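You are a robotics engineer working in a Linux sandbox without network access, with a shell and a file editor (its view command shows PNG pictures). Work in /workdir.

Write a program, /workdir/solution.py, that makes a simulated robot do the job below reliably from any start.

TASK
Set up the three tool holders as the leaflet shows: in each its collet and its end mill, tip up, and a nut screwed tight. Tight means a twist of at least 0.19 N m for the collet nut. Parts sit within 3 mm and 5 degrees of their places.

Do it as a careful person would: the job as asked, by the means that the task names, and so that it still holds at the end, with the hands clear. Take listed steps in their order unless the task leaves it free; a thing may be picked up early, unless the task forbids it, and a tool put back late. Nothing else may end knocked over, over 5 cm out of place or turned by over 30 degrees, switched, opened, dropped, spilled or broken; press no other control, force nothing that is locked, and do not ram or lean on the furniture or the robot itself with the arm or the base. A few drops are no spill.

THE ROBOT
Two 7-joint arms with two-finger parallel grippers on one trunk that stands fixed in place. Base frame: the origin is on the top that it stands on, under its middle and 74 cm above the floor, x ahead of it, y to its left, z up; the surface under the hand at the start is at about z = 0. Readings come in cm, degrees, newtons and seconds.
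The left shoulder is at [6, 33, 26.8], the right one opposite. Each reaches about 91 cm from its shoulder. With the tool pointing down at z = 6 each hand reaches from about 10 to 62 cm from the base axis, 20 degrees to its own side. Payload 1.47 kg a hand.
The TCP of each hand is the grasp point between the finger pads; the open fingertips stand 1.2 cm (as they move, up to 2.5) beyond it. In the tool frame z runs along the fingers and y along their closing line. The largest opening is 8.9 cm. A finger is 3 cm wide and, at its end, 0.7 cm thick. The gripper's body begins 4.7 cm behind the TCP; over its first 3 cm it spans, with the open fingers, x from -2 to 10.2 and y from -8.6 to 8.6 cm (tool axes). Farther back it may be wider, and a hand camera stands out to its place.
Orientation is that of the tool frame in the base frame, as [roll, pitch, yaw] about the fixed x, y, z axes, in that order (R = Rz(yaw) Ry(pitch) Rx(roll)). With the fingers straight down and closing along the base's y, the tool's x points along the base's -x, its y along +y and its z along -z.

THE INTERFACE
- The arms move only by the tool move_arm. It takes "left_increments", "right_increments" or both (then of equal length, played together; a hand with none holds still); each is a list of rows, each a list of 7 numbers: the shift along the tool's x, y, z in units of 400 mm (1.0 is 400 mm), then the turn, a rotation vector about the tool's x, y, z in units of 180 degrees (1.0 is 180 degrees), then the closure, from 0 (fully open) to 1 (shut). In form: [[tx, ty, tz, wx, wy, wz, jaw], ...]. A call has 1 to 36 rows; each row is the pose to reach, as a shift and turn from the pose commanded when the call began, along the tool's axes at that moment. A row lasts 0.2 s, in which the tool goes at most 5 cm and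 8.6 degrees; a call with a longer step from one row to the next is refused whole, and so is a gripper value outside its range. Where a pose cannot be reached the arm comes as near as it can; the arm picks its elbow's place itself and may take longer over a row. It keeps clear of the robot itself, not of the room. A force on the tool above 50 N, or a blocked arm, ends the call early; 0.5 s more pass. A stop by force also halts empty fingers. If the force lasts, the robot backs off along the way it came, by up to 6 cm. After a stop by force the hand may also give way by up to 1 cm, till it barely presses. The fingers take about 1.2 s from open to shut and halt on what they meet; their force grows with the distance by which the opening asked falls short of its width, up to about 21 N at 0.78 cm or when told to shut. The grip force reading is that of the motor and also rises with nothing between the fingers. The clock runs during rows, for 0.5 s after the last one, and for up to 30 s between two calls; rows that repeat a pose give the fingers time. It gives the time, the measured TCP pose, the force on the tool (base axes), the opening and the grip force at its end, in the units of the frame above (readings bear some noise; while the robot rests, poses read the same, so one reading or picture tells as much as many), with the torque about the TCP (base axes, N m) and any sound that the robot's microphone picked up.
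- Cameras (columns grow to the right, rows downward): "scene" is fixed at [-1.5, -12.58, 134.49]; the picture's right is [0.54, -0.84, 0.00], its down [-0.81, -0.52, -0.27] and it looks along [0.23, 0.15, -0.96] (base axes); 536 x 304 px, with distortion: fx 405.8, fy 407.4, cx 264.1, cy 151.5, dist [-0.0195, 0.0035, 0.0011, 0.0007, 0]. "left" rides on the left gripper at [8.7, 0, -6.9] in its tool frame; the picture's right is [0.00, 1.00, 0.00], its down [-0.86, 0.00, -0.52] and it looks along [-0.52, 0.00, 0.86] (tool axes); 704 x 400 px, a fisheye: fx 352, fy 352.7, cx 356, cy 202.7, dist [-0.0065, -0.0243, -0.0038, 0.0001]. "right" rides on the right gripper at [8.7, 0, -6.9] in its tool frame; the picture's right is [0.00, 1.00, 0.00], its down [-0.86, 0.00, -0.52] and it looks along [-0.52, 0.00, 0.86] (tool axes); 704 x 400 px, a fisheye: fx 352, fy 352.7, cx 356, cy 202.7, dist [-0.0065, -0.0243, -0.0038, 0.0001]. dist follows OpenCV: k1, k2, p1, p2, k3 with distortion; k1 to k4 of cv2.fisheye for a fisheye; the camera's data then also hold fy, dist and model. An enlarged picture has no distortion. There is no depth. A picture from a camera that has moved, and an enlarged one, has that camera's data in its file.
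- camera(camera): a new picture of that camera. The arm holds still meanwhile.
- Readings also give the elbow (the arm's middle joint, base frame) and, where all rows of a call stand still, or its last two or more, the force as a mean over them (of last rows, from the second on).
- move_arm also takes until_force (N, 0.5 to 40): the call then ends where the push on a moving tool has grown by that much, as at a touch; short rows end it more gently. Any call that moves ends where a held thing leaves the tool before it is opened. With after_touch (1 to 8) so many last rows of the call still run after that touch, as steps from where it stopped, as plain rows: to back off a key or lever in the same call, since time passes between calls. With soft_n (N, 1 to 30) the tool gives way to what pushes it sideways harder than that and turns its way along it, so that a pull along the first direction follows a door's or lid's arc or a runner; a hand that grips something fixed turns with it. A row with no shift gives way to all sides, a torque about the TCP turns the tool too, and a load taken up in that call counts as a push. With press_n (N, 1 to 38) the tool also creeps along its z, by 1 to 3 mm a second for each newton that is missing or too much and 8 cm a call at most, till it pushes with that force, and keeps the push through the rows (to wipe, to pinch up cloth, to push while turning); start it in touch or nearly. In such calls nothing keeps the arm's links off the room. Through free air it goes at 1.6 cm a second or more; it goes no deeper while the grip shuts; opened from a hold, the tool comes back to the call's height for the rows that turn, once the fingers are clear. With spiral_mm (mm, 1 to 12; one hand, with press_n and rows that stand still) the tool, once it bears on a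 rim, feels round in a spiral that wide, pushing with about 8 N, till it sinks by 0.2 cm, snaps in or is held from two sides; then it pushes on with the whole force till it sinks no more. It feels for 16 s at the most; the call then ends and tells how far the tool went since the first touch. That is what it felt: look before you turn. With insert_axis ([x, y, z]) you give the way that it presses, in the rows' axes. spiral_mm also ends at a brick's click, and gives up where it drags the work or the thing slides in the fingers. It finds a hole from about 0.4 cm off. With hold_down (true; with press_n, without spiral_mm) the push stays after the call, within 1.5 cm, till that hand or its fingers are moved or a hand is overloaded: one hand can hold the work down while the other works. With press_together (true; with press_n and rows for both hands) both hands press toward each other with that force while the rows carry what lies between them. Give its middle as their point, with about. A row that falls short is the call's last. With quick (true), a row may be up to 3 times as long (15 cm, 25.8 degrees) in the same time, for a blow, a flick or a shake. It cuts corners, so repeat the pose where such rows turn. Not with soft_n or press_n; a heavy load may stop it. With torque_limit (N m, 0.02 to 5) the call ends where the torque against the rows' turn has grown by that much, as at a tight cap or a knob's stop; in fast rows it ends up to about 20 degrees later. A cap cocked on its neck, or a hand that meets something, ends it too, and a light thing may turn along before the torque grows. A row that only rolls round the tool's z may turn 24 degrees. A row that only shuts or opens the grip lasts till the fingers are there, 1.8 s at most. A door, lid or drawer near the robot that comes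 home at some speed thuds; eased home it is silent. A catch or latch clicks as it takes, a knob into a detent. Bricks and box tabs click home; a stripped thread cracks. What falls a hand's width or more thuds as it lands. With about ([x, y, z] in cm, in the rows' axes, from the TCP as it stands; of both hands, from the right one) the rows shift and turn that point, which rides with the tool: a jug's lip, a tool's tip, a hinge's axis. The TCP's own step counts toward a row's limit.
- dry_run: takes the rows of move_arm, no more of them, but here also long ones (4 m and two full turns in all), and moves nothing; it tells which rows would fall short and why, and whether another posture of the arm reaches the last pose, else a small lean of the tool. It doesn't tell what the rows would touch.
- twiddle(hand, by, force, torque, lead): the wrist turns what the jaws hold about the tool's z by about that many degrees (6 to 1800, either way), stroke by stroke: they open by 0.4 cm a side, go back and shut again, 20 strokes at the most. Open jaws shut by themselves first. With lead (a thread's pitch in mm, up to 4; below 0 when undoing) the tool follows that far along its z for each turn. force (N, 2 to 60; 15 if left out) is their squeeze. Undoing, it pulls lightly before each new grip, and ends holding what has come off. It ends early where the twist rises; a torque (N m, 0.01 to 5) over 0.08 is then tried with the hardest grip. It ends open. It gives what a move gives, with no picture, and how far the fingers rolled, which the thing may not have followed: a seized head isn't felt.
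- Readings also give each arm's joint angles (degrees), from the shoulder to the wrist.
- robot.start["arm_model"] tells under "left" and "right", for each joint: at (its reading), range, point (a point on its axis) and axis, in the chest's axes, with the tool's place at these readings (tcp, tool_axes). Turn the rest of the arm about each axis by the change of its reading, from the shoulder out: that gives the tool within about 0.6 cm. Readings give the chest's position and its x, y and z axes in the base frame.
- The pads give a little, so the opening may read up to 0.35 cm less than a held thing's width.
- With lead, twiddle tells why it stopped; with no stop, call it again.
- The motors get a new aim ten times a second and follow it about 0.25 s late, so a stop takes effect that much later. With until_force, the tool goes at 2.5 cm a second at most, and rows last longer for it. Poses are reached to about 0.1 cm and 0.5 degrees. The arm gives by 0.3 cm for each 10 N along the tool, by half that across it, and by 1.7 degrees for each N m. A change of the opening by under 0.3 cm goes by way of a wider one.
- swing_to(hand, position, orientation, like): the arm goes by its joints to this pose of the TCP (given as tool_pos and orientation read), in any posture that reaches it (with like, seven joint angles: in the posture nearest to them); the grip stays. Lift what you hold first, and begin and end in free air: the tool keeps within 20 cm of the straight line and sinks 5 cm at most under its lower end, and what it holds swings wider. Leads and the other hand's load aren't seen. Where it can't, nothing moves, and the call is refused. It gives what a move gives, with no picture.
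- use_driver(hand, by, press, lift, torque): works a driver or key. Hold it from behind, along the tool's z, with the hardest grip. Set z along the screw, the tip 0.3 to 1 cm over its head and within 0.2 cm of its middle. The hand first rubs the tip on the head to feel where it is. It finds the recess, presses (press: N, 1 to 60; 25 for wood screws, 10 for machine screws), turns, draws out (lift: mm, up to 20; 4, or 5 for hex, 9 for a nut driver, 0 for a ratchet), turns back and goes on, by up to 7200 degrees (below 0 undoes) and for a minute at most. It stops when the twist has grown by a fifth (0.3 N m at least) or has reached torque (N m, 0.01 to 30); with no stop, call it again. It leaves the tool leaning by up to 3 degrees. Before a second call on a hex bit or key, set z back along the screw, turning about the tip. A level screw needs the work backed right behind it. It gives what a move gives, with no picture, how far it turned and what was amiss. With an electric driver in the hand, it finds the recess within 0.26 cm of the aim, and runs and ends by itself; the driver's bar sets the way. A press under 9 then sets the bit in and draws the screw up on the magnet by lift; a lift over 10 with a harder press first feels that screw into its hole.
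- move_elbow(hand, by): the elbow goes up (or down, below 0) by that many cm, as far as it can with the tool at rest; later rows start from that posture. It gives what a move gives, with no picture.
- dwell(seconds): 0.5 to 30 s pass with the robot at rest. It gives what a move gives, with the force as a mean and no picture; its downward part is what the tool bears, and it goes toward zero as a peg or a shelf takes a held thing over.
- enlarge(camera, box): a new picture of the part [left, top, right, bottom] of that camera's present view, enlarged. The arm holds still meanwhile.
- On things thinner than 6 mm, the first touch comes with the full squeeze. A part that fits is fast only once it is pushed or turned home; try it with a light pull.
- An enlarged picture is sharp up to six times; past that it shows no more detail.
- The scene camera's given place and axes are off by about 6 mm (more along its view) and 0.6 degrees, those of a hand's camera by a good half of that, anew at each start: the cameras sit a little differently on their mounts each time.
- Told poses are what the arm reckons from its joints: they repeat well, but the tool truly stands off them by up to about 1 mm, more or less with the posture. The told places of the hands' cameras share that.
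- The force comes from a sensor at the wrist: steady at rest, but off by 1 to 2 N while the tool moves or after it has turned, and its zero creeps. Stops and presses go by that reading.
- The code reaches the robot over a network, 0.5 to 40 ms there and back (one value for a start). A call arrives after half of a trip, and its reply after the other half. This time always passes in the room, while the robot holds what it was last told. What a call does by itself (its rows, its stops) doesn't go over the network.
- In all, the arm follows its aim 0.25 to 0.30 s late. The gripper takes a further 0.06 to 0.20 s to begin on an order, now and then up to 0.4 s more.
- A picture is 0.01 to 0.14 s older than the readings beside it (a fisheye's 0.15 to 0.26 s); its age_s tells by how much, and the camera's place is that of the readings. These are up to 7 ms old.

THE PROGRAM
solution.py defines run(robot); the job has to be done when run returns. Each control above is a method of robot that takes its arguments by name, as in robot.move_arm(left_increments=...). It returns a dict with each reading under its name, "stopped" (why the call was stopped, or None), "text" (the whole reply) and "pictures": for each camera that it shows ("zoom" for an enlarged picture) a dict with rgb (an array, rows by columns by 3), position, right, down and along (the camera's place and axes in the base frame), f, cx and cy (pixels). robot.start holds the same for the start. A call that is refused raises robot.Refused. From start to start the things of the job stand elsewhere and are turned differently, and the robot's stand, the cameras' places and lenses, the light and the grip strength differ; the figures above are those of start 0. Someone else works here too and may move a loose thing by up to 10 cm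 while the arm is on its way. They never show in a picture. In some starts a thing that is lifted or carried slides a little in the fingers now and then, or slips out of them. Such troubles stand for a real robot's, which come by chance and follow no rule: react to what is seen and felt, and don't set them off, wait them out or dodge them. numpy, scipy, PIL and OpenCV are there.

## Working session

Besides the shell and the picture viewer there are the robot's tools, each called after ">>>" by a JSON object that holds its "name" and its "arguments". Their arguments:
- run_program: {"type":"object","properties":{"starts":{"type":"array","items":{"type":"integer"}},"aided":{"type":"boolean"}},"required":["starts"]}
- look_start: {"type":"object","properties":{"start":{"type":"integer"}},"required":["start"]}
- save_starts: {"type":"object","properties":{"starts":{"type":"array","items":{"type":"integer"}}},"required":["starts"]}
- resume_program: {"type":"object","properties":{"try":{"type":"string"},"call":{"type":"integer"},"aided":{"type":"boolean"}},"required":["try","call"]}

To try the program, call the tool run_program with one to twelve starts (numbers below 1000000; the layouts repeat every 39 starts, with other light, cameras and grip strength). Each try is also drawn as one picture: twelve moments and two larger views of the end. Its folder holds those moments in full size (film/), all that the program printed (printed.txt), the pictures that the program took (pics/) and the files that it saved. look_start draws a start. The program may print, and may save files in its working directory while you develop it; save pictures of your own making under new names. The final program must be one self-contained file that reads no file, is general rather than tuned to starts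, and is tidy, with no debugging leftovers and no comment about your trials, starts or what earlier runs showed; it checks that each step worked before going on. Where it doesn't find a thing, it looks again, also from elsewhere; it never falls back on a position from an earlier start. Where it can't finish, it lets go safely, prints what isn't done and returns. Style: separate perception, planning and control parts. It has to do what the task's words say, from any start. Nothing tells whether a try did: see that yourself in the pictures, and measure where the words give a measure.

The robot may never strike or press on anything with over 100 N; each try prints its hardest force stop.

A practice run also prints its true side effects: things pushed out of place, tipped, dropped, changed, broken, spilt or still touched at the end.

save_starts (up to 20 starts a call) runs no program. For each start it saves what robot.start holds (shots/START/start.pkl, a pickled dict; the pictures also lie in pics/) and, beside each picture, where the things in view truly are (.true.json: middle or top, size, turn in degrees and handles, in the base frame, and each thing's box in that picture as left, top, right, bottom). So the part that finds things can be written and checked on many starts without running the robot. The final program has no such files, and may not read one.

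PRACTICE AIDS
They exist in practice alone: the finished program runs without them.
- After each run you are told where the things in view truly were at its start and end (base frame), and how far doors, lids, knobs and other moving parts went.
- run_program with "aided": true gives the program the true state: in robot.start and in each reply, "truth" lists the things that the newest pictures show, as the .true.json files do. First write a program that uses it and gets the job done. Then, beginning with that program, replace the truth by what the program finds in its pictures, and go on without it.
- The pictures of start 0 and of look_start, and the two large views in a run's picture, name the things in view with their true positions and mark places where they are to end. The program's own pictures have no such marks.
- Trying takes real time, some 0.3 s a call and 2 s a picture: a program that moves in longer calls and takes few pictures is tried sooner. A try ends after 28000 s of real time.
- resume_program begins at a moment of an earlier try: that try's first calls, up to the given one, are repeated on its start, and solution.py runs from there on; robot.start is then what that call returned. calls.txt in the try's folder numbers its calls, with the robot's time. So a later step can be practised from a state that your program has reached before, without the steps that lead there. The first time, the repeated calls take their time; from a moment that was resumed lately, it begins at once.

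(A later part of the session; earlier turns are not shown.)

```bash
cd /workdir; cat src/e_scene.py src/f_arm.py
```

```text
# ======================================================================================
# Perception: the bench as a whole
# ======================================================================================

CELL = 0.25
PLAN = np.stack(np.meshgrid(np.arange(-8, 72, CELL), np.arange(-62, 62, CELL), [0.0]), -1)[:, :, 0]
CABLE_PLUG = np.array([-5.0, 0, 0])   # from the foot of an arm
UNSURVEYED = Solid(np.array([35.0, 0, 0]), 20.0, (20.0, 60.0))


def disc(diameter):
    return cv2.getStructuringElement(cv2.MORPH_ELLIPSE, (int(diameter / CELL) | 1,) * 2)


def find_rectangle(views, z, half, surface, against, taken=None):
    """The level rectangle of this size that shows the surface, as a pose, and its score (1 at the best).

    What lies far out, where cloths and the leaflet are kept, counts for less.
    """
    labels = np.array([view.surfaces_at(PLAN + z * UP) for view in views])
    pro, contra = (labels == surface).sum(0), np.isin(labels, against).sum(0)
    shown = (pro / np.maximum(pro + contra, 1)).astype(np.float32)
    if taken is not None:
        shown[taken.outside(PLAN) < 0.5] = 0
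    evidence = np.dstack([shown - (contra / np.maximum(pro + contra, 1)).astype(np.float32), shown])
    evidence[..., 0] *= np.interp(PLAN[..., 0], [48, 70], [1.0, 0.5])
    side, middle = int(math.hypot(*PLAN.shape[:2])), np.array(PLAN.shape[1::-1]) / 2
    size = tuple(int(2 * h / CELL) | 1 for h in half)

    def best_at(yaw):
        warp = cv2.getRotationMatrix2D(tuple(middle), yaw, 1.0)
        warp[:, 2] += side / 2 - middle
        turned = cv2.warpAffine(evidence, warp, (side, side))
        inside = cv2.boxFilter(turned, -1, size, normalize=False)
        around = cv2.boxFilter(turned[..., 1], -1, (size[0] + 12, size[1] + 12), normalize=False) - inside[..., 1]
        _, score, _, at = cv2.minMaxLoc(cv2.GaussianBlur(inside[..., 0] - around, (0, 0), 2))
        place = PLAN[0, 0, :2] + CELL * (cv2.invertAffineTransform(warp) @ [*at, 1])
        return score / (size[0] * size[1]), yaw, Pose.level([*place, z], yaw)

    _, rough, _ = max((best_at(yaw) for yaw in range(0, 180, 6)), key=lambda found: found[0])
    score, _, pose = max((best_at(rough + by) for by in np.arange(-4, 4.1, 1)), key=lambda found: found[0])
    return pose, score


def right_way_round(views, pose, marks):
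    """The pose or its half turn: the one that has more white at the marks."""
    def whiteness(points):
        return np.mean([0.0] + [value for view in views
                                for value in view.colours(view.project(points)).min(1)[view.shows(points)]])
    return max((pose, Pose.level(pose.p, pose.yaw + 180)), key=lambda way: whiteness(way.apply(marks)))


def find_block(views):
    """The setting block's top, or None."""
    pose, score = find_rectangle(views, BLOCK_TOP, BLOCK_HALF, TEAL, [WOOD, BLUE])
    marks = np.concatenate([site + circle(2.0, 1.0, 12) for site in HOLDER_SITES])
    return right_way_round(views, pose, marks) if score > 0.3 else None


def block_from_holders(holders, rough):
    """The block's pose that puts its sites on the holders."""
    places = np.array([holder.p for holder in holders])
    sites = HOLDER_SITES[[np.linalg.norm(rough.apply(HOLDER_SITES) - place, axis=1).argmin() for place in places]]
    a, b = (np.dot(points - points.mean(0), [1, 1j, 0]) for points in (sites, places))
    turned = Pose.level(np.zeros(3), math.degrees(np.angle(np.vdot(a, b))))
    return turned.shifted(np.r_[(places.mean(0) - turned.apply(sites.mean(0)))[:2], BLOCK_TOP])


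def find_boards(views):
    """The collet board and the end mill board, which is the one with sockets; None for one that is not seen."""
    def sockets_on(board):
        view = min(views, key=lambda view: np.linalg.norm(view.camera.p - board.p))
        return np.mean([best_shift([view], SOCKETS[size], Pose(board.apply(site)), level_shifts(1.2, 0.15), 0.1)[1]
                        for size, site in SOCKET_SITES.items()])

    boards, taken = [], None
    for _ in range(2):
        pose, score = find_rectangle(views, BOARD_TOP, BOARD_HALF, BLUE, [WOOD], taken)
        if score > 0.45:
            boards.append(right_way_round(views, pose, BOARD_LABEL.mean(0) + level_shifts(4, 0.4) * [0.15, 1, 0]))
            taken = Solid(pose.p, BOARD_TOP, BOARD_HALF, yaw=pose.yaw)
    boards.sort(key=sockets_on)
    return ([None] * (len(boards) == 1 and sockets_on(boards[0]) > 0.28) + boards + [None, None])[:2]


@dataclass(frozen=True)
class Spot:
    """A place where something strange shows: how surely so, and how far from the backdrop."""
    point: np.ndarray
    sure: float
    margin: float


class Bench:
    """What is known of the things on the bench, and of what is in each holder."""

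    def __init__(self, bases):
        self.bases = bases
        self.block = self.collet_board = self.mill_board = None
        self.holders, self.sockets, self.fitted = {}, {}, {size: [] for size in SIZES}
        self.parts, self.out_of_socket, self.backdrop = [], set(), Backdrop()
        self.bare = np.zeros(PLAN.shape[:2], bool)

    def loose(self, kind):
        return [part for part in self.parts if part.kind is kind]

    def note(self, part):
        """Adds a part, in place of whatever was believed to be there, or to be this part."""
        self.parts = [old for old in self.parts if np.linalg.norm(old.middle - part.middle) > 1.8
                      and (old.kind is not part.kind or old.kind is NUT)] + [part]
        if part.in_socket:
            self.sockets[part.kind.size] = part.pose.p

    def place_sockets(self):
        """Puts the sockets at their sites on the board, except those that were measured near there."""
        for size, site in SOCKET_SITES.items() if self.mill_board else ():
            if not is_among(self.mill_board.apply(site), self.sockets.values()):
                self.sockets[size] = self.mill_board.apply(site)

    def forget(self, part):
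        self.parts = [old for old in self.parts if old is not part]

    def footprints(self):
        """The block and the boards."""
        things = (self.block, BLOCK_HALF), (self.collet_board, BOARD_HALF), (self.mill_board, BOARD_HALF)
        return [Solid(pose.p, pose.p[2], half, yaw=pose.yaw) for pose, half in things if pose]

    def floor(self, point):
        return max([0.0] + [solid.top for solid in self.footprints() if solid.outside(point) < 0])

    def stack(self, size):
        """A holder and what it holds, as (shape, pose)."""
        holder = self.holders[size]
        return [(HOLDER, holder)] + [(kind.shape, holder.shifted(kind.seat * UP)) for kind in self.fitted[size]]

    def in_front(self, *but):
        """What may hide something else, as (body, pose); except the parts and holders (by size) that are named."""
        bodies = [(BLOCK, self.block)] + [(part.shape, part.pose) for part in self.parts if part not in but]
        return bodies + [body for size in self.holders if size not in but for body in self.stack(size)]

    def stack_top(self, size):
        return max(pose.p[2] + shape.height for shape, pose in self.stack(size))

    def solids(self, *but):
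        """Everything on the bench, except the parts and the tops of the holders (by size) that are named."""
        if not self.holders:
            return [UNSURVEYED]
        solids = [replace(solid, top=solid.top - 0.22) for solid in self.footprints()]   # fingers may graze these tops
        solids += [Solid(base, 1.4, radius=6.4) for base in self.bases]
        if self.block:
            screws = self.block.apply([0, -BLOCK_HALF[1], 0])
            solids.append(Solid(screws, BLOCK_TOP - 1.5, (10.5, CLAMP_SCREWS_OUT), yaw=self.block.yaw))
        if self.collet_board:
            solids += [Solid(self.collet_board.apply(at), top, radius=radius) for at, radius, top in PEGS]
        solids += [Solid(at, 3.45, radius=SOCKETS[size].radius) for size, at in self.sockets.items()]
        for size, holder in self.holders.items():
            solids.append(Solid(holder.p, BLOCK_TOP + 1.8, radius=HOLDER.radius))
            if size not in but:
                solids.append(Solid(holder.p, BLOCK_TOP + HOLDER.height, radius=2.1))
                solids += [Solid(holder.p, pose.p[2] + shape.height, radius=max(shape.radius, 0.7))
                           for shape, pose in self.stack(size)[1:]]
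        for part in self.parts:
            if part not in but:
                shape, axis = part.kind.shape, part.pose.axis
                top, half = part.pose.p[2] + shape.span(axis)[1], math.hypot(axis[0], axis[1]) * shape.height * 0.35
                solids.append(Solid(part.middle, top, (half, 0.0), shape.radius, bearing(axis)))
        return solids

    def note_bare(self, view):
        wood = (view.surfaces_at(PLAN) == WOOD).astype(np.uint8)
        self.bare |= cv2.morphologyEx(wood, cv2.MORPH_OPEN, disc(1.3)) > 0

    def find_backdrop(self):
        """Takes whatever is large, far out and not bare bench for the backdrop."""
        taken = ~self.bare & (PLAN[..., 0] > 30)
        for solid in self.footprints():
            taken &= solid.outside(PLAN) > 1.5
        taken = cv2.morphologyEx(taken.astype(np.uint8), cv2.MORPH_OPEN, disc(7)) > 0
        taken[:, -1] = True
        front, y = PLAN[0, taken.argmax(1), 0], PLAN[:, 0, 1]
        front = (front + 2.5 * np.maximum(np.abs(y[:, None] - y) - 2.0, 0)).min(1)
        self.backdrop = Backdrop(y, front)

    def strange(self, wide):
        """The pixels (1 or 0) that show neither a plain surface nor anything known."""
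        bodies = [(part.shape, part.pose) for part in self.parts]
        bodies += [body for size in self.holders for body in self.stack(size)]
        bodies += [(SOCKETS[size], Pose(at)) for size, at in self.sockets.items()]
        corners = [holder.apply(circle(3.8, 0, 24)) for holder in self.holders.values()]
        corners += [board.apply(BOARD_LABEL) for board in (self.collet_board, self.mill_board) if board]
        hulls = [outline(wide, shape, pose) for shape, pose in bodies]
        hulls += [cv2.convexHull(wide.project(points).astype(np.float32))[:, 0] for points in corners]
        known = np.zeros(wide.rgb.shape[:2], np.uint8)
        rim = self.block.apply(np.array([[1, 1, 0], [-1, 1, 0], [-1, -1, 0], [1, -1, 0]]) * [*BLOCK_HALF, 0])
        for a, b in zip(rim, np.roll(rim, -1, 0)):
            if np.cross(b - a, UP) @ (wide.camera.p - a) > 0:
                edge = np.linspace(a, b, 8)
                cv2.fillPoly(known, [np.round(wide.project(np.r_[edge, edge[::-1] * [1, 1, 0]])).astype(np.int32)], 1)
        for hull in hulls:
            cv2.fillConvexPoly(known, np.round(hull).astype(np.int32), 1)
        return ((wide.surfaces == OTHER) & (cv2.dilate(known, np.ones((7, 7), np.uint8)) == 0)).astype(np.float32)

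    def spots(self, wide, strange):
        """The places where something small and strange lies, the surest first."""
        level = PLAN + 2 * UP
        unseen, strange = wide.surfaces_at(level) == UNSEEN, wide.colours(wide.project(level), strange) > 0.5
        large = cv2.morphologyEx((unseen | strange).astype(np.uint8), cv2.MORPH_OPEN, disc(7.5))
        strange &= ~unseen & (cv2.dilate(large, disc(0.6)) == 0)
        strange = cv2.morphologyEx(strange.astype(np.uint8), cv2.MORPH_OPEN, disc(0.6))
        sure = cv2.GaussianBlur(strange.astype(np.float32), (0, 0), 1.1 / CELL)
        spots, feet = [], np.r_[[np.zeros(3)], self.bases, self.bases + CABLE_PLUG]
        for row, column in np.argwhere((sure > 0.15) & (sure == cv2.dilate(sure, disc(4.5)))):
            point = level[row, column]
            raised = wide.in_line_with(point, BLOCK_TOP + 1)
            point = raised if self.floor(raised) == BLOCK_TOP else point
            if point[0] > -4 and np.linalg.norm(point - feet, axis=1).min() > 8:
                spots.append(Spot(point, float(sure[row, column]), float(self.backdrop.distance(point))))
        return sorted(spots, key=lambda spot: -spot.sure)


# ======================================================================================
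# Planning: the arms and what they must keep clear of
# ======================================================================================

def strung(*corners):
    """Points along the line through the corners, so close together that no end mill passes between them."""
    corners = np.array(corners, float)
    return np.concatenate([np.linspace(a, b, math.ceil(np.linalg.norm(b - a) / 1.3), endpoint=False)
                           for a, b in zip(corners, corners[1:])] + [corners[-1:]])


def mirrored(lines):
    points = np.concatenate(lines)
    return np.unique(np.concatenate([points, points * [1, -1, 1]]) + 0.0, axis=0)


HAND_BODY = mirrored(
    [strung((-x, 0, z), (-x, 1.7, z), (-0.9 * x, 5, z), (0, 5.3, z), (0.9 * x, 5, z), (x, 1.7, z), (x, 0, z))
     for x, z in ((2.3, -4.7), (2.65, -6.3), (3.0, -8), (3.5, -11), (3.8, -15))]
    + [strung((x, 0, -4.7), (x, 4, -4.7)) for x in (-1, 1)]
    + [strung((3.5, y, -9.6), (5.3, y, -9.6), (7.1, y, -7.2), (9.0, y, -6.0), (10.9, y, -8.6), (8.9, y, -9.9))
       for y in (0, 1.4)]
    + [strung((-3.8, y, -7.4), (-5.8, y, -7.4), (-5.8, y, -12)) for y in (0.7, 2.0)])


def finger_points(width):
    """Points on the outside of the fingers and their linkage, in the tool frame."""
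    tip, half = fingertip(width), width / 2
    return mirrored([
        [(x, half + y, tip - z) for x in (-1.6, -0.5, 0.5, 1.6) for y in (0, 0.7) for z in (0, 1.3, 2.6, 4)],
        [(x, half + 1.35, tip - z) for x in (-0.9, 0.9) for z in (0.7, 2, 3.3)],
        *[strung((x, half + 2.1, tip - 4.2), (x, half + 3.4, tip - 5.4)) for x in (-1.3, 0, 1.3)],
        strung((0, half + 3.4, -4.5), (0, min(8.6, half + 5), -4.5), (0, min(8.6, half + 5), -6.5))])


def hand_points(width):
    """Points on the outside of the gripper and its camera, in the tool frame."""
    return np.concatenate([HAND_BODY, finger_points(width)])


def segment_distance(points, a, b):
    """Distance from points (n, m, 3) to the segments a-b, each (3) or (n, 3)."""
    a, along = np.atleast_2d(a)[:, None], np.atleast_2d(b - a)[:, None]
    share = np.clip(((points - a) * along).sum(-1) / (along ** 2).sum(-1), 0, 1)
    return np.linalg.norm(points - a - share[..., None] * along, axis=-1)


MAST = [(np.array([5.5, 0, 9.5]), np.array([-8.0, 0, 9.5]), 3.2),
        (np.array([-1.0, 0, 0]), np.array([-1.0, 0, 4.0]), 5.0),
        (np.array([-1.5, 0, 11.0]), np.array([-16.5, 0, 74.0]), 3.0)]
SHELF_FRONT, SHELF_UNDERSIDE = 27.0, 66.0


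class Room:
    """Everything that one arm must keep clear of, other than the bench top."""

    def __init__(self, solids, backdrop, capsules):
        self.solids, self.backdrop, self.capsules = list(solids), backdrop, list(capsules) + MAST

    def distance(self, points):
        """Distance from points (n, m, 3) to the nearest obstacle; far ones are left out."""
        nearest = np.maximum(SHELF_FRONT - points[..., 0], SHELF_UNDERSIDE - points[..., 2])
        nearest = np.minimum(nearest, self.backdrop.distance(points))
        low, high = points.min((0, 1)), points.max((0, 1))
        for solid in self.solids:
            reach = math.hypot(*solid.half) + solid.radius + 8.0
            if low[2] < solid.top + 8 and ((low - reach < solid.centre) & (solid.centre < high + reach))[:2].all():
                nearest = np.minimum(nearest, solid.distance(points))
        for a, b, radius in self.capsules:
            if ((low - radius - 8 < np.maximum(a, b)) & (np.minimum(a, b) < high + radius + 8)).all():
                nearest = np.minimum(nearest, segment_distance(points, a, b) - radius)
        return nearest

    def clearance(self, p, R, points):
        """Least clearance of tool-frame points at each pose. The bench top is well known, so it counts less."""
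        placed = points @ R.transpose(0, 2, 1) + p[:, None]
        return np.minimum(self.distance(placed), 4 * placed[..., 2]).min(1)


class Arm:
    """Kinematics and bulk of one arm; joint angles come in radians, as rows of arrays (n, 7)."""

    EASY = np.radians([0, -10, 0, 130, 0, 70, 0])

    def __init__(self, start, side):
        model = start["arm_model"][side]
        chest = Pose(np.array(start["chest position"], float), np.array(start["chest axes"], float).T)
        self.zero, self.limits = np.radians(model["at"]), np.radians(model["range"])
        self.points, self.axes = chest.apply(model["point"]), unit(np.array(model["axis"]) @ chest.R.T)
        self.tool = chest * Pose(np.array(model["tcp"]), rotation(np.array(model["tool_axes"]).T))
        self.shoulder = self.points[0]

    def forward(self, q):
        """Tool positions and rotations, and each joint's point and axis."""
        q = np.atleast_2d(q)
        R, t, points, axes = np.broadcast_to(np.eye(3), (len(q), 3, 3)), np.zeros((len(q), 3)), [], []
        for i in range(7):
            points.append(R @ self.points[i] + t)
            axes.append(R @ self.axes[i])
            cross, angle = np.cross(np.eye(3), self.axes[i]), (q[:, i] - self.zero[i])[:, None, None]
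            R = R @ (np.eye(3) + np.sin(angle) * cross + (1 - np.cos(angle)) * (cross @ cross))
            t = points[-1] - R @ self.points[i]
        return R @ self.tool.p + t, R @ self.tool.R, np.stack(points, 1), np.stack(axes, 1)

    def pose(self, q):
        p, R, _, _ = self.forward(q)
        return Pose(p[0], R[0])

    def solve(self, p, R, q, steps, keep_in_range=False):
        """Least-motion steps from q toward tool poses, as the robot takes them. Returns q and what is missing."""
        q = np.array(np.atleast_2d(q))
        for _ in range(steps):
            now, turned, points, axes = self.forward(q)
            miss = np.c_[(p - now) / 30, Rotation.from_matrix(R @ turned.transpose(0, 2, 1)).as_rotvec()]
            slopes = np.concatenate([np.cross(axes, now[:, None] - points) / 30, axes], 2)
            normal = slopes.transpose(0, 2, 1) @ slopes + 1e-4 * np.eye(6)
            change = (slopes @ np.linalg.solve(normal, miss[..., None]))[..., 0]
            q += change * np.minimum(1, 0.4 / (np.abs(change).max(1, keepdims=True) + 1e-9))
            if keep_in_range:
                q[:, 6] = (q[:, 6] + math.pi) % (2 * math.pi) - math.pi
                q = np.clip(q, *self.limits.T)
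        return q, 30 * np.linalg.norm(miss, axis=1)

    def postures(self, p, R):
        """Postures that reach the tool poses, with the elbow swung various ways; and the pose that each is for."""
        wrist = p - 25 * R[..., 2] - self.shoulder
        facing = np.sign(self.axes[0, 2]) * np.arctan2(wrist[:, 1], wrist[:, 0])
        swivels = np.radians([0, 35, -35, 70, -70])
        which = np.repeat(np.arange(len(p)), len(swivels))
        q = np.tile(self.EASY, (len(which), 1))
        q[:, 2] = -np.tile(swivels, len(p))
        q[:, 0], q[:, 1] = facing[which] - q[:, 2], q[:, 1] - np.abs(q[:, 2]) / 4
        _, turned, _, axes = self.forward(q)
        left = (R[which] @ turned.transpose(0, 2, 1))
        q[:, 6] = (Rotation.from_matrix(left).as_rotvec() * axes[:, 6]).sum(1)
        q, miss = self.solve(p[which], R[which], q, 18, keep_in_range=True)
        return q[miss < 0.03], which[miss < 0.03]

    def slack(self, q):
        """Degrees left to the nearest joint limit."""
        return np.degrees(np.minimum(q - self.limits[:, 0], self.limits[:, 1] - q).min(-1))

    def strain(self, q):
        """How awkward each posture is."""
        return ((q - self.EASY) ** 2 * [0.1, 0.2, 0.4, 0.1, 0.4, 0.2, 0.03]).sum(-1) + 4 / (np.abs(self.slack(q)) + 1)

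    def capsules(self, q):
        """Foot, column, shoulder, upper arm, forearm, wrist, knuckle and hand, as (one end, other end, radius).

        The first two include the distance that the robot keeps from them.
        """
        p, R, points, axes = self.forward(q)
        foot, knuckle = points[:, 0] * [1, 1, 0], p - 24.7 * R[..., 2]
        return [(foot, foot + 9 * UP, 8.1), (foot, points[:, 0], 7.2),
                (points[:, 1] - 6 * axes[:, 1], points[:, 1] + 6 * axes[:, 1], 5.0),
                (points[:, 1], points[:, 3], 6.5), (points[:, 3], points[:, 4], 6.0),
                (points[:, 5] - 4 * axes[:, 5], points[:, 5] + 4 * axes[:, 5], 4.8),
                (knuckle, p - 15 * R[..., 2], 4.3), (p - 15 * R[..., 2], p - 4 * R[..., 2], 10.5)]

    def bulk(self, q):
        """The capsules of one posture that the other arm must keep out of."""
        return [(a[0], b[0], radius + 3.0 * (k > 1)) for k, (a, b, radius) in enumerate(self.capsules(q))]

    def clearance(self, q, room, tool_points):
        """Least clearance of the links from the room, and of the hand and wrist from the arm's own root."""
        p, R, _, _ = self.forward(q)
        capsules, least = self.capsules(q), np.full(len(p), np.inf)
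        hand = tool_points @ R.transpose(0, 2, 1) + p[:, None]
        bodies = [(a[:, None] + (b - a)[:, None] * np.linspace(0, 1, count)[:, None], radius)
                  for (a, b, radius), count in zip(capsules[3:7], (5, 7, 3, 4))]
        for points, radius in bodies:
            least = np.minimum(least, np.minimum(room.distance(points), points[..., 2]).min(1) - radius)
        for points, radius in bodies[2:] + [(hand, 0.0)]:
            for a, b, thickness in capsules[:4]:
                least = np.minimum(least, segment_distance(points, a, b).min(1) - thickness - radius)
        return least


class Pathfinder:
    """Finds postures and ways for one arm in a room, with the hand and its load given as tool-frame points."""

    def __init__(self, arm, room, bulk):
        self.arm, self.room, self.bulk = arm, room, bulk

    def clearance(self, q):
        p, R, _, _ = self.arm.forward(q)
        return np.minimum(self.room.clearance(p, R, self.bulk), self.arm.clearance(q, self.room, self.bulk))

    def posture(self, poses):
        """The easiest clear posture for any of the poses, which come in order of preference; or None."""
        q, which = self.arm.postures(*stacked(poses))
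        if not len(q):
            return None
        clearance = self.clearance(q)
        cost = self.arm.strain(q) + 0.05 * which + 1 / np.clip(clearance, 0.1, 4)
        cost[(clearance < 0.8) | (self.arm.slack(q) < 3)] = np.inf
        return q[cost.argmin()] if np.isfinite(cost.min()) else None

    def is_clear(self, a, b, margins):
        """Whether the joints can go straight from a to b. Near its ends the way may be as tight as they are."""
        share = np.linspace(0, 1, int(np.degrees(np.abs(b - a).max()) / 3) + 4)
        q = a + share[:, None] * (b - a)
        p = self.arm.forward(q)[0]
        needed = np.minimum(2.0, np.minimum(margins[0] + 0.1 * np.linalg.norm(p - p[0], axis=1),
                                            margins[1] + 0.1 * np.linalg.norm(p - p[-1], axis=1)) - 0.4)
        sag = min(p[0, 2], p[-1, 2]) - p[:, 2].min()
        stray = segment_distance(p[None], p[0], p[-1] + 1e-6).max()
        return bool(sag < 3.5 and stray < 15 and (self.clearance(q) > needed).all())

    def route(self, start, goal):
        """Postures to swing through, one after the other, from start to goal; or None."""
        margins = self.clearance(np.array([start, goal]))
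        if self.is_clear(start, goal, margins):
            return [goal]
        chance = np.random.default_rng(0)
        share = chance.uniform(-0.1, 1.1, (500, 1)) + chance.normal(0, 0.25, (500, 7))
        stops = start + share * (goal - start) + chance.normal(0, 0.25, (500, 7)) * chance.uniform(0, 1.5, (500, 1))
        stops = stops[self.arm.slack(stops) > 5]
        stops = stops[self.clearance(stops) > 2.0]
        stops = stops[np.argsort(np.linalg.norm(stops - start, axis=1) + np.linalg.norm(stops - goal, axis=1))][:60]
        first, last = [], []
        for stop in stops:
            out, home = self.is_clear(start, stop, (margins[0], 9)), self.is_clear(stop, goal, (9, margins[1]))
            if out and home:
                return [stop, goal]
            first += [stop] * out
            last += [stop] * home
        for a, b in itertools.product(first[:8], last[:8]):
            if self.is_clear(a, b, (9, 9)):
                return [a, b, goal]
        return None
```

```bash
cd /workdir; cat src/g_plan.py src/h_hand.py
```

```text
# ======================================================================================
# Planning: how to hold a part, and how to come at a place with it
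# ======================================================================================

TILTS = (0, 10, -10, 20, -20, 30, -30, 45, -45, 60, -60, 75, -75, 90, -90)
FREE_LENGTHS = {"collet": (2.2, 1.7), "end mill": (4.7, 3.4), "nut": (0.75, 0.4)}
LOOSE_FREE_LENGTHS = {"collet": (1.0, 0.45), "end mill": (3.4, 2.2, 0.8, -0.6, -1.6), "nut": (0.4, 0.15, -0.7)}
LOOK_HEIGHT = 6.0


@dataclass(frozen=True)
class Grip:
    """A way to hold a part: its pose in the tool frame, and the opening for coming and going."""
    held: Pose
    opening: float
    cost: float


@dataclass(frozen=True)
class Visit:
    """The tool's pose at a place of work, and the posture from which it comes straight down to it."""
    work: Pose
    q: np.ndarray
    cost: float


@dataclass(frozen=True)
class Move:
    """How an arm gets a part from where it is into its holder or, if a place is given, to that place on the way."""
    arm: Arm
    part: Part
    grip: Grip
    pick: Visit
    put: Visit
    place: Pose
    cost: float


def is_endwise(held):
    """Whether the fingers press on a part's ends rather than on its sides."""
    return abs(held.axis[1]) > 0.7


def held_width(kind, held):
    return kind.shape.height if is_endwise(held) else 2 * kind.shape.radius


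def free_length(kind, held):
    """How far a held part's foot stands out beyond the fingers."""
    tip = fingertip(held_width(kind, held))
    return held.inverse().apply([[x, 0, z] for x in (-1.6, 1.6) for z in (tip, tip - 4)])[:, 2].min()


def centred(kind, held):
    """The pose that a part takes once the fingers have shut on it: midway between the pads and flat against them."""
    half, axis = kind.shape.height / 2, unit(held.axis * ([0, 1, 0] if is_endwise(held) else [1, 0, 1]))
    return carried(held, held, Pose.along(held.at(half) * [1, 0, 1] - half * axis, axis))


def release_height(kind, held):
    """How far above the block a part's foot is let go: where it comes to rest, unless the fingers cannot follow."""
    return NUT_ON_THREAD if kind is NUT else max(kind.seat, kind.mouth - free_length(kind, held) + 0.25)


def finger_offsets(kind, tilt, lying):
    """How far aside of a part's axis the middle of the fingertips may go. Under a lying part there is the floor."""
    if lying:
        depths = np.unique(np.minimum([0.7, 1.1, 1.5, 2.0], kind.shape.radius - 0.12))
        return np.sign(tilt) * (depths - 1.6 * math.cos(math.radians(tilt))) if abs(tilt) > 25 else ()
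    return np.sign(tilt) * np.array([-0.8, -0.4, 0.0, 0.3, 0.7, 1.1]) if abs(tilt) > 25 else (0.0, 0.6, -0.6)


def side_grips(kind, free_lengths, before, after, from_foot=False):
    """The sound ways to hold a part by its sides, when it leans by these angles before and after.

    The hand comes from the part's top or its foot, and may be tilted against it about the closing line.
    """
    width, height, found = 2 * kind.shape.radius, kind.shape.height, []
    tip, barrel = fingertip(width), np.arange(*kind.barrel, 0.05)[:, None] * UP
    flip = Pose(height * UP, turn([math.pi, 0, 0])) if from_foot else Pose(np.zeros(3))
    leans = np.abs(180 * from_foot - np.array([before, after]))
    for tilt, (rank, free) in itertools.product(TILTS, enumerate(free_lengths)):
        R, off_upright = pointing_down(0, tilt), np.abs(leans - abs(tilt))
        if off_upright.max() > 96:
            continue
        level = free + 1.6 * abs(math.sin(math.radians(tilt)))
        for aside in finger_offsets(kind, tilt, np.abs(leans - 90).min() < 20):
            held = Pose(np.array([aside, 0, level]) - tip * R[:, 2], R).inverse() * flip
            x, _, z = held.apply(barrel).T
            inside = np.minimum(1.5 - np.abs(x), np.minimum(tip - z, z - tip + 3.5))
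            touch = 0.05 * (inside > 0.05).sum()
            if touch >= 0.75 and inside.max() > 0.25:
                cost = (off_upright / 50 + (off_upright / 70) ** 2).sum() + 0.7 * rank + max(0.0, 1.3 - touch) \
                    + max(0.0, 0.8 - inside.max()) + 0.5 * abs(aside) * (abs(tilt) < 25)
                found += [Grip(held, width + 1.6, cost), Grip(held, width + 0.8, cost + 0.8)]
    return found


def end_grips(kind):
    """The ways to hold a lying part by its ends."""
    width, found = kind.shape.height, []
    depths = np.unique(np.minimum([-0.15, 0.2, 0.7], kind.shape.radius - 0.12))
    for depth, aside, spare in itertools.product(depths, (0, 0.7, -0.7, 1.3, -1.3), (1.6, 1.0, 0.55)):
        if width + spare < FULL_OPENING:
            for way in (1, -1):
                held = Pose.along([aside, -way * width / 2, fingertip(width) - depth], [0, way, 0])
                found.append(Grip(held, width + spare, 3.0 - depth + abs(aside) - spare / 2 + 1.5 * (depth < 0)))
    return found


def load_points(kind, held):
    """Points on the outside of the hand and of the part that it holds."""
    shape = kind.shape
    part = np.concatenate([circle(shape.radius, z, 8) for z in np.linspace(0, shape.height, 4)])
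    return np.concatenate([hand_points(held_width(kind, held)), held.apply(part)])


def plan_visit(arm, room, kind, grip, place, rise, shunned, in_front=()):
    """The best way to bring the hand down on a part that is, or is to be, at the place; or None.

    The tool rises from there by the two lengths in rise, the needed and the wanted one. It keeps away from the
    shunned tool poses.
    """
    frame = Pose.along(place.p, place.axis)
    tools = [frame * Pose.level(np.zeros(3), spin) * grip.held.inverse() for spin in range(0, 360, 10)]
    p, R = stacked(tools)
    bulk = np.concatenate([hand_points(grip.opening), finger_points(held_width(kind, grip.held))])
    room_left = room.clearance(p, R, bulk)
    usable = np.flatnonzero((room_left > 0.3) & (np.abs(R[:, 2, 1]) < 0.35) & (R[:, 2, 2] < 0.1))
    if not len(usable):
        return None
    cost = 0.5 / np.clip(room_left, 0.1, 2.5) + 2 * np.abs(R[:, 2, 1]) + (1 + R[:, 2, 2]) + 0.2 * len(shunned)
    for k in usable:
        eye, rim = (tools[k] * CAMERA_MOUNT).p + LOOK_HEIGHT * UP, place.apply(circle(kind.shape.radius, 1.5, 8))
        cost[k] += 2 * sum(body.hides(at.inverse().apply(rim), at.inverse().apply(eye)).mean() for body, at in in_front)
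        changes = [tools[k].change_to(other) for other in shunned]
        cost[k] += 2 * sum(np.linalg.norm(change[:3]) < 3 and np.linalg.norm(change[3:]) < 0.5 for change in changes)
    q, which = arm.postures(p[usable], R[usable])
    which = usable[which]
    cost, worst, best = cost[which], np.zeros(len(q)), None
    for height in np.linspace(0, rise[1], math.ceil(rise[1] / 2.5) + 1):
        if not len(q):
            break
        q, miss = arm.solve(p[which] + height * UP, R[which], q, 3)
        clearance = arm.clearance(q, room, bulk[::3])
        sound = (miss < 0.05) & (arm.slack(q) > 2.5) & (clearance > 0.4)
        if height:
            sound &= room.clearance(p + height * UP, R, bulk[::3])[which] > 0.3
        worst = np.maximum(worst, arm.strain(q) + 1 / np.clip(clearance, 0.1, 4))
        q, which, cost, worst = q[sound], which[sound], cost[sound], worst[sound]
        if len(q) and height >= rise[0]:
            total = cost + worst + 0.08 * (rise[1] - height)
            if best is None or total.min() < best.cost:
                best = Visit(tools[which[total.argmin()]], q[total.argmin()], float(total.min()))
    return best


def free_places(bench, room, shoulder, near):
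    """Places on bare bench with room all round for a hand; the nearest and most open first."""
    bare = cv2.erode(bench.bare.astype(np.uint8), disc(6)) > 0
    points = PLAN[::6, ::6][bare[::6, ::6]]
    reach = np.linalg.norm((points - shoulder)[:, :2], axis=1)
    points = points[(reach > 22) & (reach < 52) & (points[:, 0] > 10)]
    if len(points):
        space = np.minimum(room.distance(points[None])[0] - 1, room.distance(points[None] + 8 * UP)[0] - 4)
        order = np.argsort(np.linalg.norm(points - near, axis=1) / 15 + 9 / np.clip(space, 0.1, 7))
        points = points[order][space[order] > 2.5]
    places = []
    for point in points:
        if len(places) < 4 and all(np.linalg.norm(point - other) > 9 for other in places):
            places.append(point)
    return places


class MovePlanner:
    """Plans how one arm brings one part toward the holder of a size, keeping away from the shunned tool poses."""

    def __init__(self, bench, arm, capsules, part, size, shunned):
        self.bench, self.arm, self.part, self.kind, self.size = bench, arm, part, part.kind, size
        self.shunned = shunned
        self.at_part = Room(bench.solids(part), bench.backdrop, capsules)
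        self.at_holder = Room(bench.solids(part, size), bench.backdrop, capsules)
        self.top = max(bench.stack_top(size) for size in SIZES) + 2.0

    def pick(self, grip):
        rise = LOOK_HEIGHT + 1, max(self.top - self.part.pose.p[2], LOOK_HEIGHT + 2)
        return plan_visit(self.arm, self.at_part, self.kind, grip, self.part.pose, rise, self.shunned,
                          [(BLOCK, self.bench.block)])

    def put(self, grip, place=None):
        if place:
            return plan_visit(self.arm, self.at_part, self.kind, grip, place, (LOOK_HEIGHT, self.top), self.shunned)
        place = self.bench.holders[self.size].shifted(release_height(self.kind, grip.held) * UP)
        rise = self.bench.stack_top(self.size) + 1.5 - place.p[2], self.top + 1.0 - place.p[2]
        return plan_visit(self.arm, self.at_holder, self.kind, grip, place, rise, self.shunned)

    def transfer(self, options, places, bound):
        """The best move with one of the grips to the first of the places that it suits, if it costs less than bound."""
        best = None
        for grip in sorted(options, key=lambda grip: grip.cost) if places else ():
            if grip.cost + 1.8 > bound:
                break
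            pick = self.pick(grip)
            for place in places if pick and grip.cost + pick.cost + 0.8 < bound else ():
                put = self.put(grip, place)
                if put and grip.cost + pick.cost + put.cost < bound:
                    best = Move(self.arm, self.part, grip, pick, put, place, grip.cost + pick.cost + put.cost)
                    bound = best.cost
                    break
        return best

    @cached_property
    def spots(self):
        return free_places(self.bench, self.at_part, self.arm.shoulder, self.part.middle)

    def upright_places(self):
        return [Pose(spot) for spot in self.spots if self.kind.sort != "end mill"]

    @cached_property
    def lying_places(self):
        """Places to lay the part down from where it can go on to the holder or be stood up; the handiest first."""
        shape, now, ways, rated = self.kind.shape, self.part, [], []
        options = sorted(side_grips(self.kind, FREE_LENGTHS[self.kind.sort], 90, 0), key=lambda grip: -grip.cost)
        for grip in {round(grip.held.axis[0], 2): grip for grip in options}.values():
            onward = next(filter(None, (self.put(grip, place) for place in [None] + self.upright_places())), None)
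            ways += [(grip.cost + onward.cost, grip)] if onward else []
        for (rank, spot), angle in itertools.product(enumerate(self.spots), range(0, 360, 45)):
            place = Pose.along(spot + shape.radius * UP - heading(angle) * shape.height / 2, heading(angle))
            if np.linalg.norm(spot - now.middle) > 4 or angle_between(place.axis, now.pose.axis) > 20:
                for cost, grip in sorted(ways, key=lambda way: way[0])[:4]:
                    visit = self.put(grip, place)
                    if visit and cost + visit.cost < 9.0:
                        rated.append((cost + visit.cost + 0.2 * rank, place))
                        break
        return [place for _, place in sorted(rated, key=lambda entry: entry[0])[:12]]

    def straight(self, bound):
        options = side_grips(self.kind, FREE_LENGTHS[self.kind.sort], self.part.pose.tilt, 0)
        return self.transfer(options, [None], bound)

    def stand_up(self, bound):
        options = side_grips(self.kind, LOOSE_FREE_LENGTHS[self.kind.sort], self.part.pose.tilt, 0)
        return self.transfer(options, self.upright_places(), bound)

    def stand_on_head(self, bound):
        sort, height = self.kind.sort, self.kind.shape.height
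        options = side_grips(self.kind, LOOSE_FREE_LENGTHS[sort], self.part.pose.tilt, 180, from_foot=True)
        places = [place for place in self.upright_places() if np.linalg.norm(place.p - self.part.middle) > 8]
        return self.transfer(options, [Pose.along(place.at(height), -UP) for place in places], bound)

    def lay_down(self, bound):
        sort, tilt = self.kind.sort, self.part.pose.tilt
        options = [grip for from_foot in (False, True)
                   for grip in side_grips(self.kind, LOOSE_FREE_LENGTHS[sort], tilt, 90, from_foot=from_foot)]
        options += end_grips(self.kind) if abs(tilt - 90) < 20 else []
        return self.transfer(options, self.lying_places, bound)

    def way_out(self, grip):
        """The best visit and place for putting down the part that is held with this grip; or None."""
        places = [self.part.pose] + self.upright_places() + self.lying_places
        visits = [(self.put(grip, place), place) for place in places]
        return min(((visit, place) for visit, place in visits if visit), default=None,
                   key=lambda way: way[0].cost + way[1].tilt / 60)


def cheapest(planners, way, bound):
    best = None
    for planner in planners:
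        best = way(planner, best.cost - 0.3 if best else bound) or best
        if best and best.cost < 3.5:
            break
    return best


def best_detour(planners):
    """A move to a free place: upright if that can be done, else lying, else upside down."""
    ways = (MovePlanner.stand_up, 9.0), (MovePlanner.lay_down, 11.0), (MovePlanner.stand_on_head, 11.0)
    return next(filter(None, (cheapest(planners, way, bound) for way, bound in ways)), None)


def best_move(planners):
    """Straight into the holder; or, where that is awkward, first to a free place."""
    move = cheapest(planners, MovePlanner.straight, 10.0)
    if move and move.cost > 6.0:
        return cheapest(planners, MovePlanner.stand_up, move.cost - 1.5) or move
    return move or best_detour(planners)


def gaze(x, y, yaw):
    """The tool pose whose camera looks down from high above this point."""
    R = pointing_down(yaw, -10)
    return Pose(np.array([x, y, 38.0]) - R @ CAMERA_MOUNT.p, R)


def stations(arm):
    """Three ranks of poses to look at the bench from: the usual ones, then those for a closer search."""
    side = np.sign(arm.shoulder[1])
    return ([gaze(30, side * y, side * 90) for y in (-6, 8, 22, 36)],
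            [gaze(x, side * y, side * 90) for x, ys in ((18, (16, 4, -8)), (43, (-6, 8, 22, 36))) for y in ys],
            [gaze(x, side * y, -side * 90) for x, ys in ((24, (46, 30, 14)), (40, (14, 30, 46))) for y in ys])


# ======================================================================================
# Control: one hand
# ======================================================================================

class Trouble(Exception):
    """A step did not work out; the text says what was seen or felt."""


class Slip(Trouble):
    """The hand has lost what it held."""


class Displaced(Trouble):
    """A holder is not where it was."""


class Stuck(Exception):
    """The job cannot be finished."""


GENTLE = 6.0         # newtons at which a guarded move ends
TIGHT_TORQUE = 0.3   # newton metres, safely above the 0.19 that count as tight


class Hand:
    """Moves one arm, works its fingers and takes pictures with its camera."""

    def __init__(self, robot, side):
        self.robot, self.side = robot, side
        self.arm = Arm(robot.start, side)
        self.lens = Lens(robot.start["pictures"][side])
        self.mount_error = np.zeros(6)
        self.closure = 1 - robot.start[side + "_gripper_width"] / FULL_OPENING
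        self.at_rest = True
        self.kind = self.held = None   # what it holds, and its pose in the tool frame
        self.shunned = []              # tool poses at which the present step went wrong
        self._read(robot.start)

    def _read(self, reply):
        def reading(name):
            return np.array(reply[f"{self.side}_{name}"], float)
        self.pose = Pose(reading("tool_pos"), Rotation.from_euler("xyz", reading("orientation"), True).as_matrix())
        self.q = np.radians(reading("joint angles"))
        self.width = float(reading("gripper_width"))
        self.stopped = reply.get("stopped")
        if not self.stopped and "out of reach" in reply.get("text", ""):
            self.stopped = "the pose is out of reach"

    def _call(self, control, **arguments):
        try:
            return getattr(self.robot, control)(**arguments)
        except self.robot.Refused as refusal:
            raise Trouble(f"{control} is refused: {refusal}") from refusal

    def _play(self, rows, **guards):
        rows = [[*map(float, row), min(1.0, max(0.0, self.closure))] for row in rows]
        self._read(self._call("move_arm", **{self.side + "_increments": rows}, **guards))

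    def slide(self, target, step=3.5, rest=0, **guards):
        """Goes straight to the pose by step cm a row. Returns why it stopped short, or None."""
        while True:
            start, change = self.pose, self.pose.change_to(target)
            needed = max(1, math.ceil(np.linalg.norm(change[:3]) / step), math.ceil(np.linalg.norm(change[3:]) / 0.13))
            count = min(needed, 36 - rest)
            shares = [k / needed for k in range(1, count + 1)] + [count / needed] * rest
            self._play([share * np.r_[change[:3] / 40, change[3:] / math.pi] for share in shares], **guards)
            self.at_rest = rest >= 3 and not self.stopped
            if self.stopped:
                return self.stopped
            self.pose = start.nudged(change * shares[-1])
            if count == needed:
                return None

    def swing(self, q):
        """Goes by the joints to this posture. Returns why it did not get there, or None."""
        goal = self.arm.pose(q)
        try:
            self._read(self._call("swing_to", hand=self.side, position=goal.p.tolist(), like=np.degrees(q).tolist(),
                                  orientation=roll_pitch_yaw(goal.R)))
        except Trouble as refusal:
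            return str(refusal)
        self.at_rest = False
        return self.stopped

    def set_opening(self, width):
        self.closure, pose = 1 - width / FULL_OPENING, self.pose
        self._play([np.zeros(6)])
        self.pose = pose

    def bulk(self):
        return load_points(self.kind, self.held) if self.kind else hand_points(self.width)

    def holds(self):
        """Whether the fingers stand as they do on the part that they took."""
        return self.kind is not None and abs(self.width - held_width(self.kind, self.held) + 0.08) < 0.3

    def check_hold(self):
        if self.kind and not self.holds():
            raise Slip("it has slipped out of the fingers")

    def let_go(self, opening):
        self.set_opening(opening)
        self.kind = None

    def screw(self, degrees, torque):
        """Turns a nut on along its thread. Returns whether it came to the torque."""
        self._read(self._call("twiddle", hand=self.side, by=degrees, lead=THREAD_PITCH_MM, torque=torque))
        self.closure, self.at_rest = 1 - self.width / FULL_OPENING, False
        return "torque asked for" in (self.stopped or "")

    def unwind(self, q):
        """Rolls the hand half way back to this posture, so that the short way for the rest is within its range."""
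        axis = self.arm.forward(self.q)[3][0, 6]
        return self.slide(Pose(self.pose.p, turn(axis * (q[6] - self.q[6]) / 2) @ self.pose.R))

    def feel_in(self):
        """Feels round in a spiral for the hole under what the hand holds, and pushes it in."""
        self._play([np.zeros(6)] * 3, press_n=8, spiral_mm=4, insert_axis=(-self.pose.R[2]).tolist())
        self.at_rest = False

    def settle(self):
        """Pictures lag behind the readings, so the arm rests before one is taken."""
        if not self.at_rest:
            self._read(self._call("dwell", seconds=0.6))
            self.at_rest = True

    def _view(self, picture):
        view = View(picture, self.mount_error, self.width)
        self.pose = view.tool
        return view

    def look(self):
        self.settle()
        return self._view(self._call("camera", camera=self.side)["pictures"][self.side])

    def _from_camera(self, point):
        return (self.pose * CAMERA_MOUNT).nudged(self.mount_error).inverse().apply(point)

    def faces(self, point):
        """Whether the point is well inside the camera's picture."""
        return self.lens.covers(self.lens.pixels(self._from_camera(point)), 50)

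    def zoom(self, point, radius):
        """An enlarged picture of what lies within radius of the point."""
        self.settle()
        local = self._from_camera(point)
        half = np.clip(self.lens.f[0] * math.asin(min(0.9, radius / np.linalg.norm(local))), 30, self.lens.size[1] / 2)
        middle = np.clip(self.lens.pixels(local), half, self.lens.size - half)
        box = [int(round(v)) for v in np.r_[middle - half, middle + half]]
        return self._view(self._call("enlarge", camera=self.side, box=box)["pictures"]["zoom"])
```

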